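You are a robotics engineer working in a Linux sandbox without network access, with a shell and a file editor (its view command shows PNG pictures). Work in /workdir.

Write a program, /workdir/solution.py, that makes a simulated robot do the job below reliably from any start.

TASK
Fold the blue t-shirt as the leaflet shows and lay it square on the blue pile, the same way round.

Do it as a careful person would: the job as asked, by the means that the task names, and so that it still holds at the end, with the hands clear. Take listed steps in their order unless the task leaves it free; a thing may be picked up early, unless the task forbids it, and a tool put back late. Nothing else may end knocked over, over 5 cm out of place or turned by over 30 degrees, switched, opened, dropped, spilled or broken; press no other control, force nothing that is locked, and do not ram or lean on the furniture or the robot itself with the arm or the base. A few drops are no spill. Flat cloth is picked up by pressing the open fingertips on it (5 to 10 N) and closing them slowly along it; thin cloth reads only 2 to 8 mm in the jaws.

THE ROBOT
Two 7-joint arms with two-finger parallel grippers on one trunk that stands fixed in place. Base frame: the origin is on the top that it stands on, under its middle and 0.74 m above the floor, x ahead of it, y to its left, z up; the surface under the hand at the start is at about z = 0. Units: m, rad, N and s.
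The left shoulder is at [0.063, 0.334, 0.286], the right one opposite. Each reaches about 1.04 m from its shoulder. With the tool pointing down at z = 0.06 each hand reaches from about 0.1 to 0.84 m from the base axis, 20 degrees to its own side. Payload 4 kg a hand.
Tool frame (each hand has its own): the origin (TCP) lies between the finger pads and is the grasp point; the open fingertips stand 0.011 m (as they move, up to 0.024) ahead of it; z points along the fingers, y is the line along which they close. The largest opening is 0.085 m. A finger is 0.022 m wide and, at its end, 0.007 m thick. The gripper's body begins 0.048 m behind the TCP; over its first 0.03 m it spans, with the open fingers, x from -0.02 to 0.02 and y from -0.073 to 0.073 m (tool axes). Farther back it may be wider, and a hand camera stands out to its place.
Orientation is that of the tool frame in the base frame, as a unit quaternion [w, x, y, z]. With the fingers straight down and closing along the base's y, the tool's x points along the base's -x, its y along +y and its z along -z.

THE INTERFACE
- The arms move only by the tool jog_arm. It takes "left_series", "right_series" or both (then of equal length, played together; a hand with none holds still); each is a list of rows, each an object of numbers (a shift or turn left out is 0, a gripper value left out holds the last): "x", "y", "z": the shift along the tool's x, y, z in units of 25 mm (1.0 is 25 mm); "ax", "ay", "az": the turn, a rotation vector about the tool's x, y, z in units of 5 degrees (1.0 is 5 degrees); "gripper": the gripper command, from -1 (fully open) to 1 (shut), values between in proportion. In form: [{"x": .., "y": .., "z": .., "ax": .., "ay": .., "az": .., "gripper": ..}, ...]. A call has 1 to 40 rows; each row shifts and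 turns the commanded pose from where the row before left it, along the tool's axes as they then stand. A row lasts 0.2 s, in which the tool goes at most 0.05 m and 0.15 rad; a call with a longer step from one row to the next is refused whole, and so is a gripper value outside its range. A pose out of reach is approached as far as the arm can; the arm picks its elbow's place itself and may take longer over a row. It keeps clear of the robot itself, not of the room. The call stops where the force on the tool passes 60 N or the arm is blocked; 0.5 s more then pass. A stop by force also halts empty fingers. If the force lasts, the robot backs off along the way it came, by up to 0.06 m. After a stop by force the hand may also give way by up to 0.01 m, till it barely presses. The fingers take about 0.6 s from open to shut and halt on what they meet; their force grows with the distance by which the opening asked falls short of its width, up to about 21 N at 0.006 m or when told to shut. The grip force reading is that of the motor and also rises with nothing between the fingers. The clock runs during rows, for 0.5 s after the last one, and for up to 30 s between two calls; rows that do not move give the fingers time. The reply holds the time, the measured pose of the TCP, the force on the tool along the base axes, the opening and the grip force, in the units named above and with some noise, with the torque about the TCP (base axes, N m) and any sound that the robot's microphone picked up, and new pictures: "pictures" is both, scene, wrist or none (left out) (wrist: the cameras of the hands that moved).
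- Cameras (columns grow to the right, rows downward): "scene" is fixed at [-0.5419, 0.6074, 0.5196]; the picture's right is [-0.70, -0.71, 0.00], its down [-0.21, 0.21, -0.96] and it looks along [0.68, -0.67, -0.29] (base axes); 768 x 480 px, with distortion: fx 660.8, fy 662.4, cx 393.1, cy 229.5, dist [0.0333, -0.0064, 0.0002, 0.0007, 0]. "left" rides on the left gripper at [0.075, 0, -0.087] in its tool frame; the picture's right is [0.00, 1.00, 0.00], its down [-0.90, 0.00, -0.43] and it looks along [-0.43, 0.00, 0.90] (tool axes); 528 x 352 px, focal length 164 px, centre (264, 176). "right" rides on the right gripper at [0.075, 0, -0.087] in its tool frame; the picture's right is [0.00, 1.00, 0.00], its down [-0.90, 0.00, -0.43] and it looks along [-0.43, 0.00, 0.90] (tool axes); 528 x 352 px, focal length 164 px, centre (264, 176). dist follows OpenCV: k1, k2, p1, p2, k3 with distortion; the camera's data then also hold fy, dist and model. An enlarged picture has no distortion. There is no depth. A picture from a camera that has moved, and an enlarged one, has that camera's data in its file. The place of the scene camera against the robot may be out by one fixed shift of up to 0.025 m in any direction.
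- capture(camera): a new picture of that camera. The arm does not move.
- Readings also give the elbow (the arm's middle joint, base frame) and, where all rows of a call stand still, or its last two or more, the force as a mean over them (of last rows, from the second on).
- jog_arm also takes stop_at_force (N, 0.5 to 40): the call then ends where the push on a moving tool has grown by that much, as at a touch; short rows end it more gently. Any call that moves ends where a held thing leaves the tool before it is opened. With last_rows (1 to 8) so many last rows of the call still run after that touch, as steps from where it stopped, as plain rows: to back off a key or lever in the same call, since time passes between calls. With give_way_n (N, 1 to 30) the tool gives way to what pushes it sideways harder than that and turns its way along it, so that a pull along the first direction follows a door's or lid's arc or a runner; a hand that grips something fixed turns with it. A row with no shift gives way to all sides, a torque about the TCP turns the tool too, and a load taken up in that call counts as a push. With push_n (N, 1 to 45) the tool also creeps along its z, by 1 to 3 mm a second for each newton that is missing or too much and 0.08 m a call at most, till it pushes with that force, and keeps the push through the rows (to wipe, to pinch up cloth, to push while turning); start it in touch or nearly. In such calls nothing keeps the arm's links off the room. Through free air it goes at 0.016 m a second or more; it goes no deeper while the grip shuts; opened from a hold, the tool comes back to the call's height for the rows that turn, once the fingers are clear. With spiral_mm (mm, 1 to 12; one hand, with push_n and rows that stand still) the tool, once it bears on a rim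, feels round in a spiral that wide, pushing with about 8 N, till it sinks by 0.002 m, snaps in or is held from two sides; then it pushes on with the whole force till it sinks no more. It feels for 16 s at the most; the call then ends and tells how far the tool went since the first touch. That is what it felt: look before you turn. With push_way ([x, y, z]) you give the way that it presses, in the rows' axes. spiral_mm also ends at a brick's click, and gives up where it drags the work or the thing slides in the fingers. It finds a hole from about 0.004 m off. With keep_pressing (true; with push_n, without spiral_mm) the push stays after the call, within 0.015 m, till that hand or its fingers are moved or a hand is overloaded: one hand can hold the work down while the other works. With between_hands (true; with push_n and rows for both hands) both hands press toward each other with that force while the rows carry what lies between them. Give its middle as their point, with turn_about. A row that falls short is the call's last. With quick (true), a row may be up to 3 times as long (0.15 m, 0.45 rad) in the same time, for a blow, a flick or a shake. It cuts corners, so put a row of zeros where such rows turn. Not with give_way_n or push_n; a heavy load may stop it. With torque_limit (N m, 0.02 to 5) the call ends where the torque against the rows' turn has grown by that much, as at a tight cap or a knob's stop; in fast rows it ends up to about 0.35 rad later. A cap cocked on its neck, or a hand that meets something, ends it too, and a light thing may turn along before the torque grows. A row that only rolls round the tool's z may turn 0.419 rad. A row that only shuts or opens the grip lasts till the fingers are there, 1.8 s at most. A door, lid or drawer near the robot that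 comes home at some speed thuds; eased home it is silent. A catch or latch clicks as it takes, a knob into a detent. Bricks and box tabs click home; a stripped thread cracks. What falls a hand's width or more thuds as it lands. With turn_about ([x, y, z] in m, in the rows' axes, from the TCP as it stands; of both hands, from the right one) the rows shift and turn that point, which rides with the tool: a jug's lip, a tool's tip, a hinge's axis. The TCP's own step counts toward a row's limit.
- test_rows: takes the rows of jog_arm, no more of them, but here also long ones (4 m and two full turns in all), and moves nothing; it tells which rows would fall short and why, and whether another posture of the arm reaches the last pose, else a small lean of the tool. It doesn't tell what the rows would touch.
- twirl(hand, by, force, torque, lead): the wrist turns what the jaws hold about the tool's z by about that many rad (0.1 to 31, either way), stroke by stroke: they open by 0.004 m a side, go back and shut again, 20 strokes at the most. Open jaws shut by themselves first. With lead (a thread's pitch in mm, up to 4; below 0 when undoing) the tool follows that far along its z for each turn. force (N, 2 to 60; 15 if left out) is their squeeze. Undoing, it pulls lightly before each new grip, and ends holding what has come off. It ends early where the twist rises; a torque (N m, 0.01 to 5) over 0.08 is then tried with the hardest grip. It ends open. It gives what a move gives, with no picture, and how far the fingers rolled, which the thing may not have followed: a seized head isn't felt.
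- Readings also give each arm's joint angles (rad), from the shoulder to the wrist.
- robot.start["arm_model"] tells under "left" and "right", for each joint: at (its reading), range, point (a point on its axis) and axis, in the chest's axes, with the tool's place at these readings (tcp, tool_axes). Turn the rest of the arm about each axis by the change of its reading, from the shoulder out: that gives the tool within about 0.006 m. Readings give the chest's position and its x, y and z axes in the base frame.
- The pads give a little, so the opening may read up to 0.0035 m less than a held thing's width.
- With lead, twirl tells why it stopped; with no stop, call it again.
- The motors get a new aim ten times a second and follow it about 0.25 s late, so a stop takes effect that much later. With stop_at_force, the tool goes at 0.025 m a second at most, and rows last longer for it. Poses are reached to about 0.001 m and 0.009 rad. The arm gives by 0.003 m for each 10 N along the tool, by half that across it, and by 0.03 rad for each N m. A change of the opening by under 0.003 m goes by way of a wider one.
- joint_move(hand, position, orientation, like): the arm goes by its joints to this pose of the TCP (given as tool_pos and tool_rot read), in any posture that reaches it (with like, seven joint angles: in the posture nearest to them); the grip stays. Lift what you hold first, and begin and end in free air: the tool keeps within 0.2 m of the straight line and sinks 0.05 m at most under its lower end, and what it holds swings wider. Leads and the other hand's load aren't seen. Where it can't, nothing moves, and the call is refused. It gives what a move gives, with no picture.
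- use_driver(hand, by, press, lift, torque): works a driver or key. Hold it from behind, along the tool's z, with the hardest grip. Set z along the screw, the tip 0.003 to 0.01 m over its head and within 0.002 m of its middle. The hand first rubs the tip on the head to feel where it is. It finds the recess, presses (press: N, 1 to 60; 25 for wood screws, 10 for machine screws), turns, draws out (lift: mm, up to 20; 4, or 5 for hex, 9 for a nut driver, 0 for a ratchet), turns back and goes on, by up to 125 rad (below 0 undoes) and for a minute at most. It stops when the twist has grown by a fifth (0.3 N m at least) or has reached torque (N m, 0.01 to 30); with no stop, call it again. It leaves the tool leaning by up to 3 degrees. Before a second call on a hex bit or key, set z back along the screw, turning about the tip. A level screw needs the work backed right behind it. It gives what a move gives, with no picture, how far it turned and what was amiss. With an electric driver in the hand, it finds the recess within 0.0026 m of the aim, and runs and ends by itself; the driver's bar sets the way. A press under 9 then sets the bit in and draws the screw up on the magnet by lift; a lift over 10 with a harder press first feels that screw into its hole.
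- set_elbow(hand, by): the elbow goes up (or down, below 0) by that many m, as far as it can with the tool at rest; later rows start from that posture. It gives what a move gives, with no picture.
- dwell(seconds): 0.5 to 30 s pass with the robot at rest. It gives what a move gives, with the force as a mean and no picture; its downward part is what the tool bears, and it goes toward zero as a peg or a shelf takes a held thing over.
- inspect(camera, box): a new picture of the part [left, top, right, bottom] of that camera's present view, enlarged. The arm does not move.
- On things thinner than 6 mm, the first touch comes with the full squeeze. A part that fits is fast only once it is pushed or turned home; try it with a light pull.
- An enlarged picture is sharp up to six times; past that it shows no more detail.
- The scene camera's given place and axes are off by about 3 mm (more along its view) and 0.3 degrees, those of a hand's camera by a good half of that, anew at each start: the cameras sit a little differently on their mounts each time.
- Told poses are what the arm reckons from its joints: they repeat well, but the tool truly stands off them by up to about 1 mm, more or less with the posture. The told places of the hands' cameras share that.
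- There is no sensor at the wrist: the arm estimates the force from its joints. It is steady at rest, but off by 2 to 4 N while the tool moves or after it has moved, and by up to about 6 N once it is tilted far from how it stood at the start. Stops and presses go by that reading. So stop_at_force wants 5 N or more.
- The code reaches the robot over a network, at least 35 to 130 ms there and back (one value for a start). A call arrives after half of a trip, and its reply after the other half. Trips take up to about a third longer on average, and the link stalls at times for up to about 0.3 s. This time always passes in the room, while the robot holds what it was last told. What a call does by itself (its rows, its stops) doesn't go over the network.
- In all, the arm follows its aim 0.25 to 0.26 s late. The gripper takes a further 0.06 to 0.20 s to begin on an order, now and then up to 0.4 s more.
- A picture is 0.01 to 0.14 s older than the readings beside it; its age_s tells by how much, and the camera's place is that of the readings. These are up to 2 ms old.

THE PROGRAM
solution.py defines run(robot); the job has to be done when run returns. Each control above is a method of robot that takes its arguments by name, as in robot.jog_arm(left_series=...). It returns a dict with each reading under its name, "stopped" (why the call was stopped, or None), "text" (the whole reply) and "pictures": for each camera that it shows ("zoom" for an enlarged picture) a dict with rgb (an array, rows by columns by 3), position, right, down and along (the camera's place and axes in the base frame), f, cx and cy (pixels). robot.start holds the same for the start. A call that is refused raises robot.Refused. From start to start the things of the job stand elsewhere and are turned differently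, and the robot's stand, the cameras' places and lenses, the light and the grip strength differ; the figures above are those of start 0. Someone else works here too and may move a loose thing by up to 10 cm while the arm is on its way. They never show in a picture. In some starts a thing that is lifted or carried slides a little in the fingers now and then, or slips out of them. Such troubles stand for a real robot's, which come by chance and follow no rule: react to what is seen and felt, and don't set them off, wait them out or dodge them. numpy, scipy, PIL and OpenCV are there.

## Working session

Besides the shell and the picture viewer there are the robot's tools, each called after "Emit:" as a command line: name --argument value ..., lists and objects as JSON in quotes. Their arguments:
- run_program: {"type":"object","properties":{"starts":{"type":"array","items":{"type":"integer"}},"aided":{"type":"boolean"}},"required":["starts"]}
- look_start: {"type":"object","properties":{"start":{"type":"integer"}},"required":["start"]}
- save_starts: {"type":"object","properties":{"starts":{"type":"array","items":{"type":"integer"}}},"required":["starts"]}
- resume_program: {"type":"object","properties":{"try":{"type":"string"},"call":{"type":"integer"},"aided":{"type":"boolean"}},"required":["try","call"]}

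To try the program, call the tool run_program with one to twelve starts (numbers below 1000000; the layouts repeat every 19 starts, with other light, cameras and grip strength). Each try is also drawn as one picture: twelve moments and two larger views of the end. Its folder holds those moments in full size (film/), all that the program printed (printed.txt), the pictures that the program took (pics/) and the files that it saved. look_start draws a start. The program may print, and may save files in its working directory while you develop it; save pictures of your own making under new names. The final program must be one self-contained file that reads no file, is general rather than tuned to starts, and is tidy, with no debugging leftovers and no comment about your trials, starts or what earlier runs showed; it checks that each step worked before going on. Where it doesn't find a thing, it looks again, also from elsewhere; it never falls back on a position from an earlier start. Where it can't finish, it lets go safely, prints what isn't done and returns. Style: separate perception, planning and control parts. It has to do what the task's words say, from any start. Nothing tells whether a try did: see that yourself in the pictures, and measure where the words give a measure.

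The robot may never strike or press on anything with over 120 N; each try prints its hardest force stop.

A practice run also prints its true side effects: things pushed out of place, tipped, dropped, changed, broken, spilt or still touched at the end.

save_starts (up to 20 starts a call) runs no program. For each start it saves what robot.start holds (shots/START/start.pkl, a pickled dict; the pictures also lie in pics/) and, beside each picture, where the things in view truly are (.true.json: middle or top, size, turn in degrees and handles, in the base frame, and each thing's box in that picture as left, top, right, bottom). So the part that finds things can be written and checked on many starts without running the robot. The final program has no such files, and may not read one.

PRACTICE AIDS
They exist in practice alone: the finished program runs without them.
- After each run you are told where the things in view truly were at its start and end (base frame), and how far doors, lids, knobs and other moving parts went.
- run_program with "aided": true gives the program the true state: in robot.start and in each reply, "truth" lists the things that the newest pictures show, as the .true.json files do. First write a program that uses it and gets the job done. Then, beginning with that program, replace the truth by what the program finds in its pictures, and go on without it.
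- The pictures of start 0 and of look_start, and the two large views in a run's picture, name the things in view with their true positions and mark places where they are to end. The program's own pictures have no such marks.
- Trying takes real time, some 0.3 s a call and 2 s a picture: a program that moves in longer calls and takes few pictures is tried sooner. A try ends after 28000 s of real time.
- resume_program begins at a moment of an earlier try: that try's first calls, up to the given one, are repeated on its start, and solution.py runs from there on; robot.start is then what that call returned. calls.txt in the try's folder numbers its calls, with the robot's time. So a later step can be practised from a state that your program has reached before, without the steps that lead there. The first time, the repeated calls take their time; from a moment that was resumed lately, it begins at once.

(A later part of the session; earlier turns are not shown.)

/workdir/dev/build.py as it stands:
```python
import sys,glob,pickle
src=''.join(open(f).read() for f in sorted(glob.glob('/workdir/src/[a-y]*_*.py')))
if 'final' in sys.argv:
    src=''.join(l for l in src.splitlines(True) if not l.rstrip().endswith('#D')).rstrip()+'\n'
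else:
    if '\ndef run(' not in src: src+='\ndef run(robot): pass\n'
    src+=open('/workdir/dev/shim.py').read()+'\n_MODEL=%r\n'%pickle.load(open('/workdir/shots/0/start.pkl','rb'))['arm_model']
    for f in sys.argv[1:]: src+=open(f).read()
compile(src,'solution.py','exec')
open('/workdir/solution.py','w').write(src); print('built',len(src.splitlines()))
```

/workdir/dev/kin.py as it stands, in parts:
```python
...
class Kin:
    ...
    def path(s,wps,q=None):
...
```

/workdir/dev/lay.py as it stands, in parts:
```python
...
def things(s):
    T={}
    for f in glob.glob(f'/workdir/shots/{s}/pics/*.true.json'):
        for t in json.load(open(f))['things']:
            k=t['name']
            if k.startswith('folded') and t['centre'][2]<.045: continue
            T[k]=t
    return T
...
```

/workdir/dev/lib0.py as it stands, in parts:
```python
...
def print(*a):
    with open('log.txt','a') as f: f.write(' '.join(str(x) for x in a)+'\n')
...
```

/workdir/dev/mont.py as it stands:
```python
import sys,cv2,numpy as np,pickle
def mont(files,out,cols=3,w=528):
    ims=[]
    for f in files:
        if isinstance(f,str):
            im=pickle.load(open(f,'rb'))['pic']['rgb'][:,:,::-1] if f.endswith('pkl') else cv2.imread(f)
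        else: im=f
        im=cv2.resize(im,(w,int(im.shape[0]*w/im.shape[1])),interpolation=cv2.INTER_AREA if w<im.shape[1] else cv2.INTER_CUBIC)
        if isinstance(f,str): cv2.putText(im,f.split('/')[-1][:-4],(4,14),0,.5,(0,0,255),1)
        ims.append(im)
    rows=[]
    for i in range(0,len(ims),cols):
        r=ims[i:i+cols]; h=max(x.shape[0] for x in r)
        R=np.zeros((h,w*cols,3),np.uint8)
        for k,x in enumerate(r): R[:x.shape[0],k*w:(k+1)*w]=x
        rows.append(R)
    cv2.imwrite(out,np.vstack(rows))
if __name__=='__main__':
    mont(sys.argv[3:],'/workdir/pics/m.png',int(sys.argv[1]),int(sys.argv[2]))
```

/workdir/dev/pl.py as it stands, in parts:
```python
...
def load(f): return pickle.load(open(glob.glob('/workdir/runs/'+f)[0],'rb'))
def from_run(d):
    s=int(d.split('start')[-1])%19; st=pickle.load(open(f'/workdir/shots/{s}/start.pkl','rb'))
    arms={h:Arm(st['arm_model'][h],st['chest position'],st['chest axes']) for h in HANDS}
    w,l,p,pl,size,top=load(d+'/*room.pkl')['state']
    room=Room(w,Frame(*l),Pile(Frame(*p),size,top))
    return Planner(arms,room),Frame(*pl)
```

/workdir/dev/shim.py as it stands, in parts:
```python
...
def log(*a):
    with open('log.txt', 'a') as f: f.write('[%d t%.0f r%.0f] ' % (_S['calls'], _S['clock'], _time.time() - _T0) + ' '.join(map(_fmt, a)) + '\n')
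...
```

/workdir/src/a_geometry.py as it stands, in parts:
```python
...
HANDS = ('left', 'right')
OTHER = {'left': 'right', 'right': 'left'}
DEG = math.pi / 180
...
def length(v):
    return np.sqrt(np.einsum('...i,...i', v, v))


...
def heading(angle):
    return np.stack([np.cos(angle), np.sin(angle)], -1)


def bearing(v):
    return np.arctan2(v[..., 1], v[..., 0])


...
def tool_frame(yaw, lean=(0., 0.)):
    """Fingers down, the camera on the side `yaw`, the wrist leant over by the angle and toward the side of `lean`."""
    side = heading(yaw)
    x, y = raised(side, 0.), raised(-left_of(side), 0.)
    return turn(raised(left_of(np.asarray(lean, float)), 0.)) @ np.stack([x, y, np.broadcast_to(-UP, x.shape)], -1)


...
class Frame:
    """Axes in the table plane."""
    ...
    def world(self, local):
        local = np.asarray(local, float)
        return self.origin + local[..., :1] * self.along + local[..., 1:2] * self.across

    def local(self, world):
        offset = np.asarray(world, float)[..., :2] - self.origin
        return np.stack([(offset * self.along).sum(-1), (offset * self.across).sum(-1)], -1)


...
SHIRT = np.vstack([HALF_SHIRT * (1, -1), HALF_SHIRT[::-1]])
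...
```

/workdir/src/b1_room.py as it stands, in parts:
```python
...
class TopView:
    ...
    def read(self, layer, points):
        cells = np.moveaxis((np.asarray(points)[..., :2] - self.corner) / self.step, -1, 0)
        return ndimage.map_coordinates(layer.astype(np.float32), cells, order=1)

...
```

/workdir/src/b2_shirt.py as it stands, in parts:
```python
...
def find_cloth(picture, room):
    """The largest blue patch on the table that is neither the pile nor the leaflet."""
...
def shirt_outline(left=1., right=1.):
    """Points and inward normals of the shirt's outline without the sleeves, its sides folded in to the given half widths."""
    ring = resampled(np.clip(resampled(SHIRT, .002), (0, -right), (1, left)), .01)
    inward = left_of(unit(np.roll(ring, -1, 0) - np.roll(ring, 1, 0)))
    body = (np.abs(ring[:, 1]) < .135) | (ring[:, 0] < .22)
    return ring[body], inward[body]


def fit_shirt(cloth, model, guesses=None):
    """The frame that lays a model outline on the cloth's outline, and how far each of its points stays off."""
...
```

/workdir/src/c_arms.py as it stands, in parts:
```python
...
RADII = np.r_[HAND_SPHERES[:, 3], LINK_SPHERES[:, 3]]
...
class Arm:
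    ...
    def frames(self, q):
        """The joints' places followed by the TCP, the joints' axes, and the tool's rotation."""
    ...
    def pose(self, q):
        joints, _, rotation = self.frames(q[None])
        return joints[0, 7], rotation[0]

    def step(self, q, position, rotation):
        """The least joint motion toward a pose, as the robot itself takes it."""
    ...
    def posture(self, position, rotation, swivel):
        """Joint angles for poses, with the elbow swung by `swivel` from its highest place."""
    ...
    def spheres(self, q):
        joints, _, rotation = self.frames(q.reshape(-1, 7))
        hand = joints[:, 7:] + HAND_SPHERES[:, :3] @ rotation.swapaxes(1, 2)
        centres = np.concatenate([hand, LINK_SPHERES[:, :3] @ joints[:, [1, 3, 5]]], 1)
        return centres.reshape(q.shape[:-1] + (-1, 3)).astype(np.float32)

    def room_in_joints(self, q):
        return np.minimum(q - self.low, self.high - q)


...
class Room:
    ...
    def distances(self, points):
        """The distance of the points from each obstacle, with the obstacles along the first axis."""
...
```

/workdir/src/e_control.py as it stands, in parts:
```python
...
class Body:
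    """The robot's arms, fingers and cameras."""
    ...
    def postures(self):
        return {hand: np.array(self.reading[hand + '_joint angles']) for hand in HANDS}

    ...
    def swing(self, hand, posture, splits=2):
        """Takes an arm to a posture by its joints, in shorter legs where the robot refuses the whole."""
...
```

```bash
cd /workdir; cat > dev/t8.py <<'EOF'
exec(open('/workdir/dev/pl.py').read())
import re
for s in (20,26,47):
    P,place=from_run(f'022_start{s}'); d=pickle.load(open(sorted(glob.glob(f'/workdir/runs/023_start{s}/*dry.pkl'))[-1],'rb'))
    for h,q,dd,rep in d['probes']:
        m=re.search(r'\(row (\d+): ([^;]*);',rep['text']); n=int(m.group(1)) if m else 40
        a=P.arms[h]; p,R=a.pose(q[h]); qq=q[h][None]; other=P.arms[OTHER[h]].spheres(q[OTHER[h]]); best=(9,)
        for k in range(1,n+1):
            for _ in range(2): qq=a.step(qq,(p+dd*(k-.8))[None],R[None])
            c=a.spheres(qq[0]); D=length(c[:,None]-other)-RADII[:,None]-RADII; T=P.room.distances(c)[0]-RADII
            i,j=np.unravel_index(D.argmin(),D.shape); cur=(min(D.min(),T.min()),'arm %.3f (%d,%d) trunk %.3f (%d) at %s'%(D.min(),i,j,T.min(),T.argmin(),c[T.argmin()]))
            best=min(best,cur)
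        if m and 'meet' in m.group(2): print(s,h[0],m.group(2)[14:],cur[1])
        elif best[0]<.012: print(s,h[0],'   OK',best[1])
EOF
python dev/t8.py; python - <<'EOF'
import sys; sys.path.insert(0,'/workdir/dev')
from lay import things
for s in range(19):
    T=things(s); p=T.get('folded blue t-shirt'); l=T['leaflet']
    print(s,p and (p['centre'][:2],p['yaw']+90),l['centre'][:2],l['yaw']+90,T['blue t-shirt']['centre'][:2])
EOF
```

```text
20 l meet the robot's body arm 0.010 (6,9) trunk 0.000 (8) at [0.121 0.263 0.303]
20 l    OK arm -0.014 (6,6) trunk 0.026 (14) at [0.107 0.307 0.424]
20 l    OK arm -0.032 (6,6) trunk 0.026 (14) at [0.108 0.296 0.421]
20 l    OK arm -0.040 (6,5) trunk 0.026 (14) at [0.082 0.308 0.43 ]
20 r meet the robot's body arm 0.121 (8,6) trunk -0.010 (3) at [0.026 0.052 0.082]
20 r    OK arm 0.072 (13,14) trunk -0.002 (6) at [0.006 0.281 0.188]
20 l    OK arm -0.015 (9,6) trunk 0.026 (14) at [0.105 0.284 0.418]
20 l    OK arm -0.042 (9,9) trunk 0.026 (14) at [0.102 0.272 0.415]
20 l    OK arm -0.009 (4,9) trunk 0.026 (14) at [0.093 0.278 0.42 ]
20 l meet the other arm arm -0.041 (6,5) trunk 0.026 (14) at [0.077 0.321 0.432]
20 l meet the other arm arm -0.006 (6,11) trunk 0.026 (14) at [0.043 0.344 0.431]
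20 l    OK arm 0.004 (6,8) trunk 0.026 (14) at [0.082 0.322 0.431]
20 l    OK arm -0.021 (8,8) trunk 0.026 (14) at [0.09  0.307 0.428]
20 r    OK arm -0.022 (13,15) trunk 0.026 (14) at [ 0.078 -0.233  0.395]
20 r    OK arm 0.093 (6,6) trunk -0.018 (0) at [0.068 0.007 0.123]
20 r meet the robot's body arm 0.101 (6,6) trunk -0.024 (2) at [0.054 0.026 0.109]
20 r meet the other arm arm 0.069 (13,14) trunk -0.010 (9) at [0.009 0.266 0.267]
26 l    OK arm -0.013 (13,21) trunk 0.026 (14) at [0.102 0.33  0.427]
26 l meet the other arm arm -0.024 (7,8) trunk 0.026 (14) at [0.089 0.348 0.429]
26 l meet the other arm arm -0.036 (7,9) trunk 0.026 (14) at [0.092 0.354 0.428]
26 r meet the other arm arm -0.008 (13,14) trunk 0.026 (14) at [ 0.099 -0.198  0.339]
26 l    OK arm 0.009 (11,4) trunk 0.026 (14) at [0.089 0.316 0.43 ]
26 l    OK arm 0.003 (3,4) trunk 0.026 (14) at [0.077 0.325 0.432]
26 l meet the other arm arm -0.034 (5,8) trunk 0.026 (14) at [0.106 0.268 0.411]
26 r meet the other arm arm 0.000 (4,20) trunk 0.026 (14) at [ 0.064 -0.334  0.433]
26 l    OK arm 0.006 (15,13) trunk 0.026 (14) at [0.151 0.322 0.401]
26 l    OK arm 0.012 (3,9) trunk 0.026 (14) at [0.077 0.37  0.426]
26 l meet the other arm arm -0.036 (7,5) trunk 0.026 (14) at [0.094 0.371 0.423]
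26 l    OK arm -0.011 (1,4) trunk 0.026 (14) at [0.121 0.293 0.414]
26 r meet the other arm arm -0.029 (4,9) trunk 0.026 (14) at [ 0.097 -0.303  0.426]
26 r meet the other arm arm -0.011 (7,3) trunk 0.026 (14) at [ 0.122 -0.288  0.412]
26 r meet the other arm arm -0.047 (10,6) trunk 0.026 (14) at [ 0.128 -0.277  0.405]
26 r meet the other arm arm -0.039 (7,5) trunk 0.026 (14) at [ 0.11  -0.283  0.416]
26 l meet the other arm arm 0.037 (13,14) trunk -0.008 (11) at [ 0.108 -0.418  0.284]
26 r    OK arm -0.030 (0,0) trunk 0.026 (14) at [-0.002 -0.303  0.417]
26 r meet the other arm arm -0.026 (5,0) trunk 0.026 (14) at [ 0.04  -0.329  0.432]
26 r    OK arm 0.011 (14,10) trunk 0.026 (14) at [ 0.073 -0.381  0.423]
26 l    OK arm 0.010 (6,7) trunk 0.027 (14) at [0.118 0.195 0.304]
26 l    OK arm 0.007 (6,7) trunk 0.027 (14) at [0.115 0.194 0.297]
26 l    OK arm 0.008 (6,7) trunk 0.027 (14) at [0.115 0.194 0.302]
26 l    OK arm 0.005 (6,7) trunk 0.027 (14) at [0.115 0.194 0.3  ]
26 r    OK arm 0.011 (15,12) trunk 0.026 (14) at [ 0.175 -0.388  0.357]
26 r    OK arm 0.002 (4,0) trunk 0.026 (14) at [ 0.135 -0.345  0.412]
47 l meet the other arm arm -0.004 (11,6) trunk 0.026 (14) at [0.123 0.27  0.404]
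47 l    OK arm -0.018 (21,21) trunk 0.026 (14) at [0.092 0.269 0.416]
47 l meet the other arm arm -0.025 (5,6) trunk 0.026 (14) at [0.091 0.285 0.423]
47 l meet the other arm arm -0.033 (5,8) trunk 0.026 (14) at [0.081 0.308 0.43 ]
47 r meet the other arm arm -0.022 (13,16) trunk 0.026 (14) at [ 0.076 -0.246  0.406]
47 r meet the robot's body arm -0.007 (13,14) trunk -0.001 (4) at [0.094 0.268 0.106]
47 r meet the other arm arm -0.022 (13,15) trunk 0.020 (4) at [0.12  0.243 0.218]
47 r meet the other arm arm -0.022 (13,16) trunk 0.026 (14) at [ 0.081 -0.245  0.404]
47 l    OK arm -0.007 (5,4) trunk 0.026 (14) at [0.072 0.284 0.425]
47 l meet the other arm arm -0.014 (10,6) trunk 0.026 (14) at [0.084 0.248 0.406]
47 l meet the other arm arm -0.016 (10,6) trunk 0.026 (14) at [0.083 0.24  0.4  ]
47 r    OK arm 0.092 (6,19) trunk 0.000 (13) at [-0.032 -0.085  0.837]
47 l meet the other arm arm -0.030 (21,13) trunk 0.026 (14) at [0.106 0.284 0.418]
47 l meet the other arm arm -0.023 (13,13) trunk 0.026 (14) at [0.096 0.305 0.427]
47 l meet the other arm arm -0.016 (13,13) trunk 0.026 (14) at [0.096 0.29  0.423]
47 l meet the other arm arm -0.020 (13,13) trunk 0.026 (14) at [0.098 0.297 0.424]
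47 r meet the other arm arm -0.024 (13,11) trunk 0.026 (14) at [ 0.111 -0.243  0.394]
47 r    OK arm -0.003 (20,21) trunk 0.026 (14) at [ 0.099 -0.21   0.361]
47 r meet the other arm arm -0.021 (13,16) trunk 0.026 (14) at [ 0.08  -0.243  0.403]
47 l meet the robot's body arm -0.010 (13,14) trunk -0.005 (7) at [ 0.109 -0.264  0.211]
47 l meet the other arm arm -0.019 (8,1) trunk 0.026 (14) at [0.105 0.204 0.348]
47 r meet the other arm arm -0.038 (10,8) trunk 0.026 (14) at [ 0.101 -0.335  0.427]
47 r    OK arm -0.016 (7,3) trunk 0.026 (14) at [ 0.134 -0.339  0.413]
47 r    OK arm 0.006 (7,3) trunk 0.026 (14) at [ 0.126 -0.348  0.416]
47 r meet the other arm arm -0.038 (4,5) trunk 0.001 (7) at [ 0.146 -0.287  0.261]
47 r    OK arm -0.033 (5,2) trunk 0.026 (14) at [ 0.104 -0.347  0.425]
47 r    OK arm 0.008 (4,3) trunk 0.026 (14) at [ 0.069 -0.34   0.433]
47 r    OK arm -0.030 (4,6) trunk 0.026 (14) at [ 0.105 -0.346  0.425]
47 r    OK arm -0.039 (5,3) trunk 0.026 (14) at [ 0.089 -0.342  0.43 ]
47 l    OK arm 0.006 (13,16) trunk 0.026 (14) at [0.12  0.196 0.3  ]
47 r meet the other arm arm -0.010 (11,6) trunk 0.026 (14) at [ 0.179 -0.335  0.373]
47 r    OK arm 0.010 (4,1) trunk 0.026 (14) at [ 0.14  -0.337  0.409]
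47 r    OK arm 0.008 (4,3) trunk 0.026 (14) at [ 0.125 -0.333  0.418]
0 ([0.135, -0.567], 26.0) [0.479, -0.477] 1.0 [0.209, -0.053]
1 ([0.406, -0.399], 32.0) [0.637, -0.228] 46.0 [0.19, -0.152]
2 ([0.424, -0.446], 24.0) [0.709, -0.317] 47.0 [0.146, -0.177]
3 None [0.447, -0.425] -7.0 [0.137, -0.124]
4 ([0.432, -0.504], 36.0) [0.623, -0.301] 44.0 [0.221, -0.147]
5 ([0.399, -0.437], 46.0) [0.679, -0.307] 55.0 [0.215, -0.159]
6 ([0.418, -0.469], 72.0) [0.717, -0.339] 47.0 [0.198, -0.113]
7 ([0.132, -0.539], 15.0) [0.466, -0.44] -7.0 [0.242, -0.038]
8 ([0.511, -0.522], 57.0) [0.583, -0.173] 43.0 [0.236, -0.145]
9 ([0.455, -0.523], 30.0) [0.597, -0.17] 54.0 [0.121, -0.162]
10 ([0.079, -0.586], -18.0) [0.422, -0.421] 16.0 [0.145, -0.066]
11 ([0.086, -0.551], -19.0) [0.387, -0.605] 1.0 [0.193, -0.165]
12 ([0.431, -0.547], 42.0) [0.647, -0.29] 48.0 [0.228, -0.141]
13 ([0.452, -0.47], 57.0) [0.677, -0.238] 41.0 [0.18, -0.106]
14 ([0.439, -0.519], 60.0) [0.613, -0.256] 46.0 [0.206, -0.12]
15 ([0.391, -0.494], 62.0) [0.718, -0.286] 43.0 [0.223, -0.116]
16 ([0.336, -0.474], 51.0) [0.701, -0.332] 54.0 [0.147, -0.173]
17 ([0.363, -0.46], 36.0) [0.702, -0.292] 49.0 [0.21, -0.113]
18 ([0.464, -0.579], 44.0) [0.682, -0.337] 51.0 [0.223, -0.147]
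```

```bash
cd /workdir; cat > dev/t9.py <<'EOF'
exec(open('/workdir/dev/pl.py').read())
im=np.full((1000,1100,3),255,np.uint8); px=lambda L:np.stack([550-L[:,1]*2000,950-L[:,0]*2000],-1).astype(np.int32)
for v in np.arange(-.25,.46,.05):
    cv2.polylines(im,[px(np.array([(v,-1),(v,1)])),px(np.array([(-1,v),(1,v)]))],False,(220,220,220))
pts,nrm=shirt_outline(); k=pts[:,0]>.385
for i,(s,n) in enumerate([(24,11),(24,16),(26,11),(26,16),(30,11),(30,16),(35,11)]):
    P,place=from_run(f'022_start{s}'); d=load(f'022_start{s}/{n:03d}_look.pkl'); c=find_cloth(d['pic'],P.room)
    F,_=fit_shirt(c,shirt_outline()); G,m=fit_shirt(c,(pts[k],nrm[k]),[Frame(F.world((0,w)),F.angle) for w in(-.02,0,.02)])
    t=d['truth']['blue t-shirt']; print(s,n,round((G.angle-F.angle)/DEG),F.local(G.world((.42,0))),G.local(t['neck']),G.local(np.array(t['own_corners'])).ravel())
    col=tuple(int(x) for x in cv2.cvtColor(np.uint8([[[i*25,255,200]]]),cv2.COLOR_HSV2BGR)[0,0]); cv2.polylines(im,[px(G.local(c.outline))],True,col,1,cv2.LINE_AA)
    for p in px(G.local(np.array(t['own_corners']))): cv2.circle(im,tuple(map(int,p)),4,col,-1)
cv2.polylines(im,[px(SHIRT)],True,(0,0,0),2); cv2.imwrite('/workdir/pics/m.png',im)
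EOF
python dev/t9.py
```

```text
24 11 -12 [ 0.402 -0.007] [0.433 0.03 ] [ 0.077 -0.205  0.024  0.066  0.302  0.183  0.342 -0.177]
24 16 -10 [ 0.398 -0.017] [0.429 0.016] [ 0.055 -0.185  0.037  0.092  0.292  0.154  0.355 -0.214]
26 11 -12 [ 0.397 -0.019] [0.439 0.021] [ 0.07  -0.193  0.002  0.058  0.296  0.192  0.375 -0.176]
26 16 11 [0.409 0.035] [ 0.437 -0.029] [ 0.001 -0.085  0.035  0.16   0.374  0.168  0.28  -0.139]
30 11 -10 [ 0.399 -0.011] [0.439 0.017] [ 0.086 -0.169  0.017  0.077  0.317  0.186  0.392 -0.199]
30 16 -3 [ 0.422 -0.005] [0.435 0.012] [ 0.06  -0.146  0.003  0.114  0.324  0.197  0.321 -0.15 ]
35 11 -4 [ 0.411 -0.006] [0.429 0.014] [ 0.034 -0.131 -0.002  0.111  0.261  0.153  0.337 -0.167]
```

View /workdir/pics/m.png

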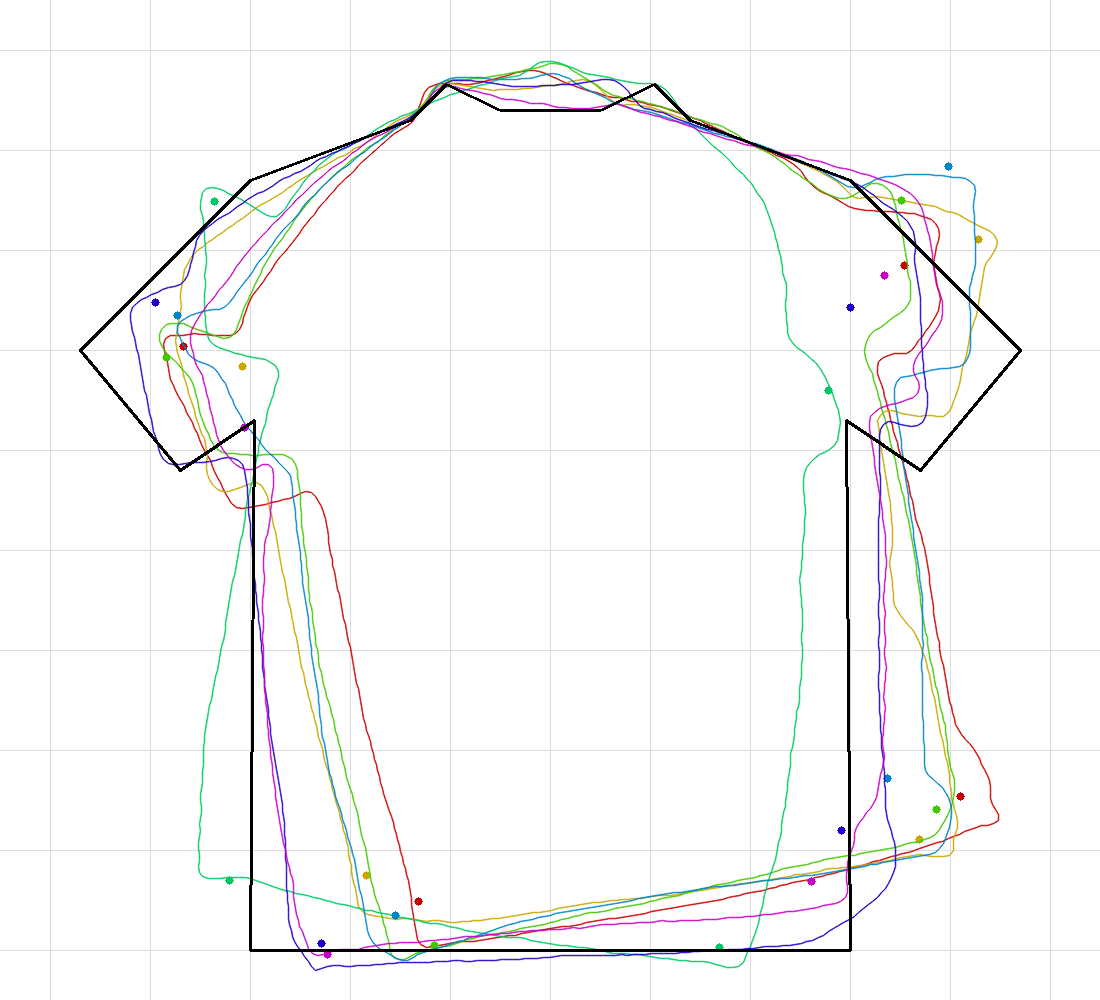

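```bash
cd /workdir; python - <<'EOF'
import re
s=open('dev/t9.py').read()
s=s.replace("    t=d['truth']['blue t-shirt']; print","    t=d['truth']['blue t-shirt']; nk=np.array(t['neck'][:2]); a=bearing(nk-F.origin); G=Frame(nk-.42*heading(a),a)\n    print").replace("cv2.polylines(im,[px(G.local(c.outline))]","cv2.polylines(im,[px(G.local(c.outline)),px(G.local(c.outline)*(1,-1))]").replace("cv2.imwrite('/workdir/pics/m.png',im)","cv2.imwrite('/workdir/pics/m.png',im[:,50:650])")
open('dev/t9.py','w').write(s)
EOF
python dev/t9.py
```

```text
24 11 -357 [0.421 0.02 ] [ 0.42 -0.  ] [ 0.015 -0.136  0.034  0.14   0.333  0.182  0.279 -0.177]
24 16 -360 [ 0.41  -0.003] [0.42 0.  ] [ 0.017 -0.134  0.047  0.142  0.308  0.16   0.308 -0.214]
26 11 -360 [ 0.42  -0.003] [ 0.42 -0.  ] [ 0.015 -0.135 -0.     0.125  0.315  0.196  0.317 -0.18 ]
26 16 -359 [0.431 0.01 ] [0.42 0.  ] [-0.001 -0.126 -0.008  0.12   0.326  0.184  0.283 -0.135]
30 11 -360 [0.42  0.003] [0.42 0.  ] [ 0.04  -0.122  0.015  0.132  0.329  0.188  0.336 -0.205]
30 16 -359 [0.438 0.006] [ 0.42 -0.  ] [ 0.034 -0.129 -0.003  0.134  0.322  0.193  0.294 -0.153]
35 11 -359 [0.421 0.007] [ 0.42 -0.  ] [ 0.014 -0.111 -0.001  0.134  0.265  0.152  0.313 -0.173]
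```

View /workdir/pics/m.png

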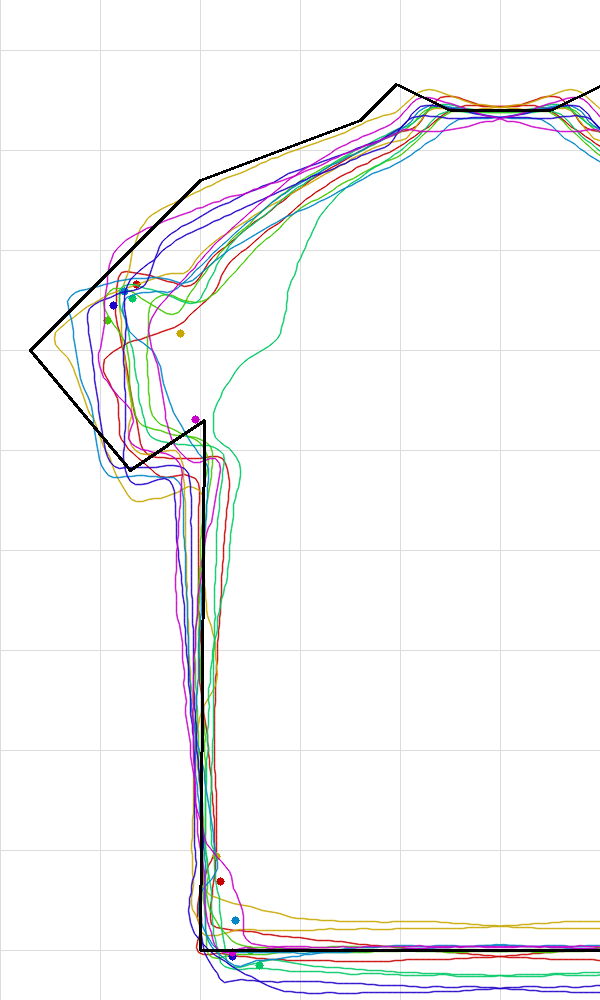

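```bash
cd /workdir; cat > dev/x_jm.py <<'EOF'
def experiment(robot):
    b=Body(robot)
    def go(h,p,yaw=0.,lean=(0,0)):
        q=b.arms[h].posture(np.array([p],float),tool_frame(yaw,lean)[None],np.zeros(1))[0]; q0=b.postures()[h]; t=b.reading['clock']
        try: b.swing(h,q,0); log('WENT',h,p,'dq %.2f dt %.1f dev %.2f'%(np.abs(q-q0).max(),b.reading['clock']-t,np.abs(b.postures()[h]-q).max()))
        except Trouble as e: log('NO',h,p,e)
    go('left',(.3,0,.4)); go('right',(.34,-.52,.4))
    go('right',(.41,-.4,.07)); go('right',(.41,-.4,.2)); go('right',(.6,-.27,.1),math.pi/2)
    go('right',(.3,0,.4),math.pi/2); go('right',(.34,-.52,.4))
    go('left',(.19,-.15,.06)); go('left',(.3,0,.2)); go('left',(.36,.15,.2),math.pi/4); go('left',(.3,0,.2))
    go('right',(.3,-.2,.2)); go('right',(.25,.2,.2)); go('right',(.34,-.52,.4))
    go('left',(.15,-.15,.15),-math.pi/2); go('right',(.4,-.05,.15),-math.pi/4); go('right',(.65,-.5,.15),-math.pi/4)
EOF
python dev/build.py dev/x_jm.py
```

```text
built 1328
```

Emit:
run_program --starts '[20]' --aided true

```text
start 20: the program ran to its end; ended at 64 s after 17 calls; force stops 1, the hardest at 69 N; side effects: shirt leaflet is still touched; picture: runs/024_start20/film.png
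truly, at the start (base frame, m): blue t-shirt middle [0.19, -0.152, 0.026], its own corners (two of the hem, then the upper outer ends) [[0.204, -0.139, 0.001], [0.137, -0.144, 0.001], [0.095, -0.148, 0.005], [0.285, -0.125, 0.001]], the middle of its top edge [0.087, -0.102, 0.001], 24% lying open; folded blue t-shirt middle [0.406, -0.399, 0.052], turned -58.0 degrees; folded blue t-shirt middle [0.42, -0.4, 0.031], turned -57.0 degrees; folded blue t-shirt middle [0.41, -0.397, 0.01], turned -60.0 degrees; leaflet middle [0.637, -0.228, 0.133], turned -44.0 degrees
truly, at the end (base frame, m): blue t-shirt middle [0.191, -0.151, 0.025], its own corners (two of the hem, then the upper outer ends) [[0.204, -0.139, 0.001], [0.137, -0.144, 0.001], [0.095, -0.148, 0.005], [0.285, -0.125, 0.001]], the middle of its top edge [0.088, -0.102, 0.001], 24% lying open; leaflet middle [0.782, -0.333, 0.134], turned -44.0 degrees; folded blue t-shirt middle [0.406, -0.399, 0.052], turned -58.0 degrees; folded blue t-shirt middle [0.42, -0.4, 0.031], turned -57.0 degrees; folded blue t-shirt middle [0.41, -0.397, 0.01], turned -60.0 degrees
```

```bash
cd /workdir; grep -vE "\]   \. |REFUSED" runs/024_start20/log.txt | cut -c1-200
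```

```text
[1 t10 r22] WENT left (0.3, 0, 0.4) dq 3.31 dt 10.3 dev 0.04
[2 t20 r42] WENT right (0.34, -0.52, 0.4) dq 3.13 dt 9.7 dev 0.19
[3 t24 r51] WENT right (0.41, -0.4, 0.07) dq 1.07 dt 3.9 dev 0.00
[4 t26 r57] WENT right (0.41, -0.4, 0.2) dq 0.43 dt 2.0 dev 0.00
[5 t30 r69] WENT right (0.6, -0.27, 0.1) dq 1.26 dt 4.4 dev 0.02
[5 t30 r69] NO right (0.3, 0, 0.4) the right arm cannot get there: it found no way there; nothing moved
[6 t34 r80] WENT right (0.34, -0.52, 0.4) dq 0.84 dt 3.3 dev 0.07
[7 t37 r95] WENT left (0.19, -0.15, 0.06) dq 0.85 dt 3.3 dev 0.02
[8 t39 r122] WENT left (0.3, 0, 0.2) dq 0.38 dt 1.8 dev 0.02
[9 t41 r129] WENT left (0.36, 0.15, 0.2) dq 0.42 dt 1.9 dev 0.04
[10 t42 r134] WENT left (0.3, 0, 0.2) dq 0.42 dt 1.8 dev 0.01
[11 t46 r143] WENT right (0.3, -0.2, 0.2) dq 1.10 dt 4.0 dev 0.06
[11 t46 r145] NO right (0.25, 0.2, 0.2) the right arm cannot get there: it found no way there; nothing moved
[12 t50 r154] WENT right (0.34, -0.52, 0.4) dq 1.10 dt 3.9 dev 0.05
[13 t54 r164] WENT left (0.15, -0.15, 0.15) dq 1.14 dt 4.0 dev 0.05
[14 t61 r182] WENT right (0.4, -0.05, 0.15) dq 2.07 dt 6.7 dev 0.02
[15 t64 r190]    | stops so far: 1, the hardest at 69 N
[15 t64 r190]    | stopped (right hand): the force on the tool passed its limit at 69 N (the readings are from after the stop); the commanded pose is now the measured one
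[15 t64 r190] NO right (0.65, -0.5, 0.15) stopped (right hand): the force on the tool passed its limit at 69 N (the readings are from after the stop); the commanded pose is now the measured one
[15 t64 r190] END
```

```bash
cd /workdir; cat > dev/t8.py <<'EOF'
exec(open('/workdir/dev/pl.py').read())
for s in (20,26,47):
    P,place=from_run(f'022_start{s}'); d=pickle.load(open(sorted(glob.glob(f'/workdir/runs/023_start{s}/*dry.pkl'))[-1],'rb'))['rec']
    for a,b in zip(d,d[1:]):
        if b[3] is None or b[1]==0: continue
        for h in HANDS:
            A=P.arms[h]; e=[length(A.frames(r[2][h][None])[0][0,3]-A.frames(r[3][h][None])[0][0,3]) for r in (a,b)]
            room=np.minimum(A.room_in_joints(a[2][h]),A.room_in_joints(b[2][h]))
            if room.min()<.4 and (room.argmin()!=3 or room.min()<.12) or abs(e[1]-e[0])>.012: print(s,a[0],a[1],h[0],'elbow dev %.3f>%.3f'%tuple(e),[(int(k+1),float(room[k].round(2))) for k in np.where(room<.5)[0]])
print(glob.glob('/workdir/runs/021*'))
for s in range(19):
    st=pickle.load(open(f'/workdir/shots/{s}/start.pkl','rb')); print(s,*[np.round(st[h+'_tool_pos'],2) for h in HANDS],end=' | ')
EOF
python dev/t8.py
```

```text
20 Lay 0 l elbow dev 0.008>0.025 [(4, 0.16), (7, 0.27)]
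20 Lay 3 l elbow dev 0.025>0.012 [(4, 0.32), (6, 0.42), (7, 0.49)]
20 Lay 3 r elbow dev 0.004>0.005 [(6, 0.19)]
20 Lay 6 l elbow dev 0.012>0.027 [(6, 0.36)]
20 Lay 6 r elbow dev 0.005>0.005 [(6, 0.18)]
20 Lay 9 l elbow dev 0.027>0.019 [(4, 0.33), (6, 0.11)]
20 Lay 9 r elbow dev 0.005>0.005 [(6, 0.12)]
20 Lay 12 l elbow dev 0.019>0.026 [(4, 0.33), (6, 0.11)]
20 Lay 12 r elbow dev 0.005>0.002 [(6, 0.12)]
26 Lay 3 l elbow dev 0.008>0.005 [(6, 0.3)]
26 Lay 6 l elbow dev 0.005>0.006 [(6, 0.26)]
26 Lay 9 l elbow dev 0.006>0.004 [(4, 0.35), (6, 0.09)]
26 Lay 12 l elbow dev 0.004>0.009 [(4, 0.35), (6, 0.09)]
47 Lay 3 r elbow dev 0.005>0.001 [(6, 0.25)]
47 Lay 6 r elbow dev 0.001>0.001 [(6, 0.25)]
47 Lay 9 l elbow dev 0.004>0.006 [(4, 0.32), (6, 0.32)]
47 Lay 9 r elbow dev 0.001>0.005 [(6, 0.08)]
47 Lay 12 l elbow dev 0.006>0.003 [(4, 0.32), (6, 0.32)]
47 Lay 12 r elbow dev 0.005>0.003 [(6, 0.08)]
47 TurnOver 18 r elbow dev 0.001>0.001 [(6, 0.37)]
['/workdir/runs/021_start47', '/workdir/runs/021_start27', '/workdir/runs/021_start26', '/workdir/runs/021_start22', '/workdir/runs/021_start24', '/workdir/runs/021_start34', '/workdir/runs/021_start20', '/workdir/runs/021_start30']
0 [ 0.46 -0.01  0.37] [ 0.44 -0.61  0.26] | 1 [ 0.45 -0.08  0.34] [ 0.37 -0.49  0.36] | 2 [ 0.46 -0.    0.37] [ 0.4  -0.53  0.33] | 3 [ 0.46 -0.03  0.36] [ 0.45 -0.48  0.36] | 4 [ 0.46 -0.02  0.36] [ 0.4  -0.5   0.36] | 5 [ 0.46 -0.04  0.36] [ 0.44 -0.51  0.31] | 6 [ 0.45 -0.08  0.35] [ 0.45 -0.63  0.28] | 7 [0.46 0.06 0.36] [ 0.41 -0.36  0.29] | 8 [ 0.46 -0.03  0.37] [ 0.46 -0.59  0.27] | 9 [ 0.45 -0.09  0.3 ] [ 0.36 -0.53  0.35] | 10 [ 0.46 -0.06  0.36] [ 0.43 -0.61  0.26] | 11 [ 0.46 -0.02  0.36] [ 0.38 -0.57  0.34] | 12 [ 0.46 -0.04  0.36] [ 0.42 -0.47  0.32] | 13 [ 0.54 -0.03  0.29] [ 0.42 -0.54  0.36]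 | 14 [ 0.46 -0.02  0.36] [ 0.43 -0.61  0.28] | 15 [ 0.45 -0.08  0.3 ] [ 0.41 -0.45  0.36] | 16 [ 0.46 -0.01  0.36] [ 0.4  -0.56  0.31] | 17 [ 0.46 -0.05  0.36] [ 0.42 -0.62  0.32] | 18 [ 0.46 -0.04  0.37] [ 0.37 -0.51  0.34] | 
```

```bash
cd /workdir; for s in 20 24 26 27 30 34 35 47; do echo $s $(grep "\] pull" runs/022_start$s/log.txt | awk '{printf "%s:%.1f ", $5,$6}'); done; for s in 24 30; do grep -A12 "PLAN Lay" runs/022_start$s/log.txt | grep " jog " | cut -c1-130; done; python dev/v.py -w 1 -n 3 -p 520 runs/022_start35/0{10,15,19,23}_held.pkl runs/022_start{20,34}/005_taut.pkl
```

```text
20 0.263:1.6 0.287:3.1 0.311:7.8
24 0.266:2.2 0.29:2.9 0.314:6.6
26 0.266:2.3 0.29:1.0 0.314:5.0
27 0.266:1.1 0.29:2.9 0.314:7.8 0.426:0.7 0.45:3.2
30 0.269:2.9 0.293:5.6
34 0.262:1.2 0.286:2.1 0.31:5.9
35 0.26:0.8
47 0.26:0.8 0.284:3.1 0.308:7.1
[39 t126 r686]   . jog l [0.389, 0.065, 0.085] F[1, 0, -1] g28.9 r [0.168, 0.091, 0.085] F[-2, -1, 1] g28.5
[42 t128 r699]   . jog l [0.389, 0.067, 0.027] F[0, 1, 7] g28.9 r [0.171, 0.1, 0.026] F[0, -2, 5] g28.5
[43 t133 r783]   . jog l [0.39, 0.066, 0.027] F[0, 0, 5] g2.7 r [0.171, 0.1, 0.027] F[-2, -2, 7] g2.3
[44 t142 r930]   . jog l [0.189, -0.202, 0.474] F[2, 1, 0] g2.7 r [0.442, -0.165, 0.472] F[-1, 0, 1] g2.3
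[64 t184 r1052]   . jog l [0.343, 0.197, 0.086] F[0, 1, -1] g28.5 r [0.092, 0.125, 0.085] F[-1, 1, 4] g28.1
[67 t185 r1066]   . jog l [0.342, 0.2, 0.027] F[0, 2, 5] g28.5 r [0.09, 0.127, 0.026] F[-2, 1, 4] g28.1
[68 t186 r1087]   . jog l [0.343, 0.199, 0.027] F[0, 0, 5] g2.7 r [0.091, 0.128, 0.026] F[-2, 1, 4] g2.3
[69 t195 r1226]   . jog l [0.358, 0.154, 0.084] F[-1, 0, -1] g2.7 r [0.107, 0.079, 0.082] F[-2, 1, 2] g2.3
[39 t116 r761]   . jog l [0.333, 0.277, 0.085] F[1, -1, 0] g27.6 r [0.486, 0.084, 0.086] F[-2, 0, 0] g28.3
[42 t118 r780]   . jog l [0.334, 0.277, 0.026] F[2, 0, 6] g28.1 r [0.494, 0.086, 0.028] F[-2, -1, 5] g28.9
[43 t124 r865]   . jog l [0.334, 0.276, 0.026] F[1, -2, 7] g3.1 r [0.493, 0.086, 0.028] F[-3, -2, 4] g3.1
[44 t132 r970]   . jog l [0.427, 0.003, 0.344] F[0, -1, 2] g2.9 r [0.177, 0.079, 0.346] F[-1, -1, 0] g3.1
[66 t182 r1095]   . jog l [0.505, 0.292, 0.086] F[2, -2, 0] g28.1 r [0.265, 0.351, 0.086] F[-2, -1, 1] g28.9
[69 t183 r1110]   . jog l [0.508, 0.288, 0.026] F[2, 0, 4] g28.1 r [0.26, 0.354, 0.027] F[0, -2, 3] g28.9
[70 t184 r1124]   . jog l [0.508, 0.288, 0.027] F[1, -1, 5] g3.1 r [0.261, 0.354, 0.027] F[-1, -2, 3] g3.1
```

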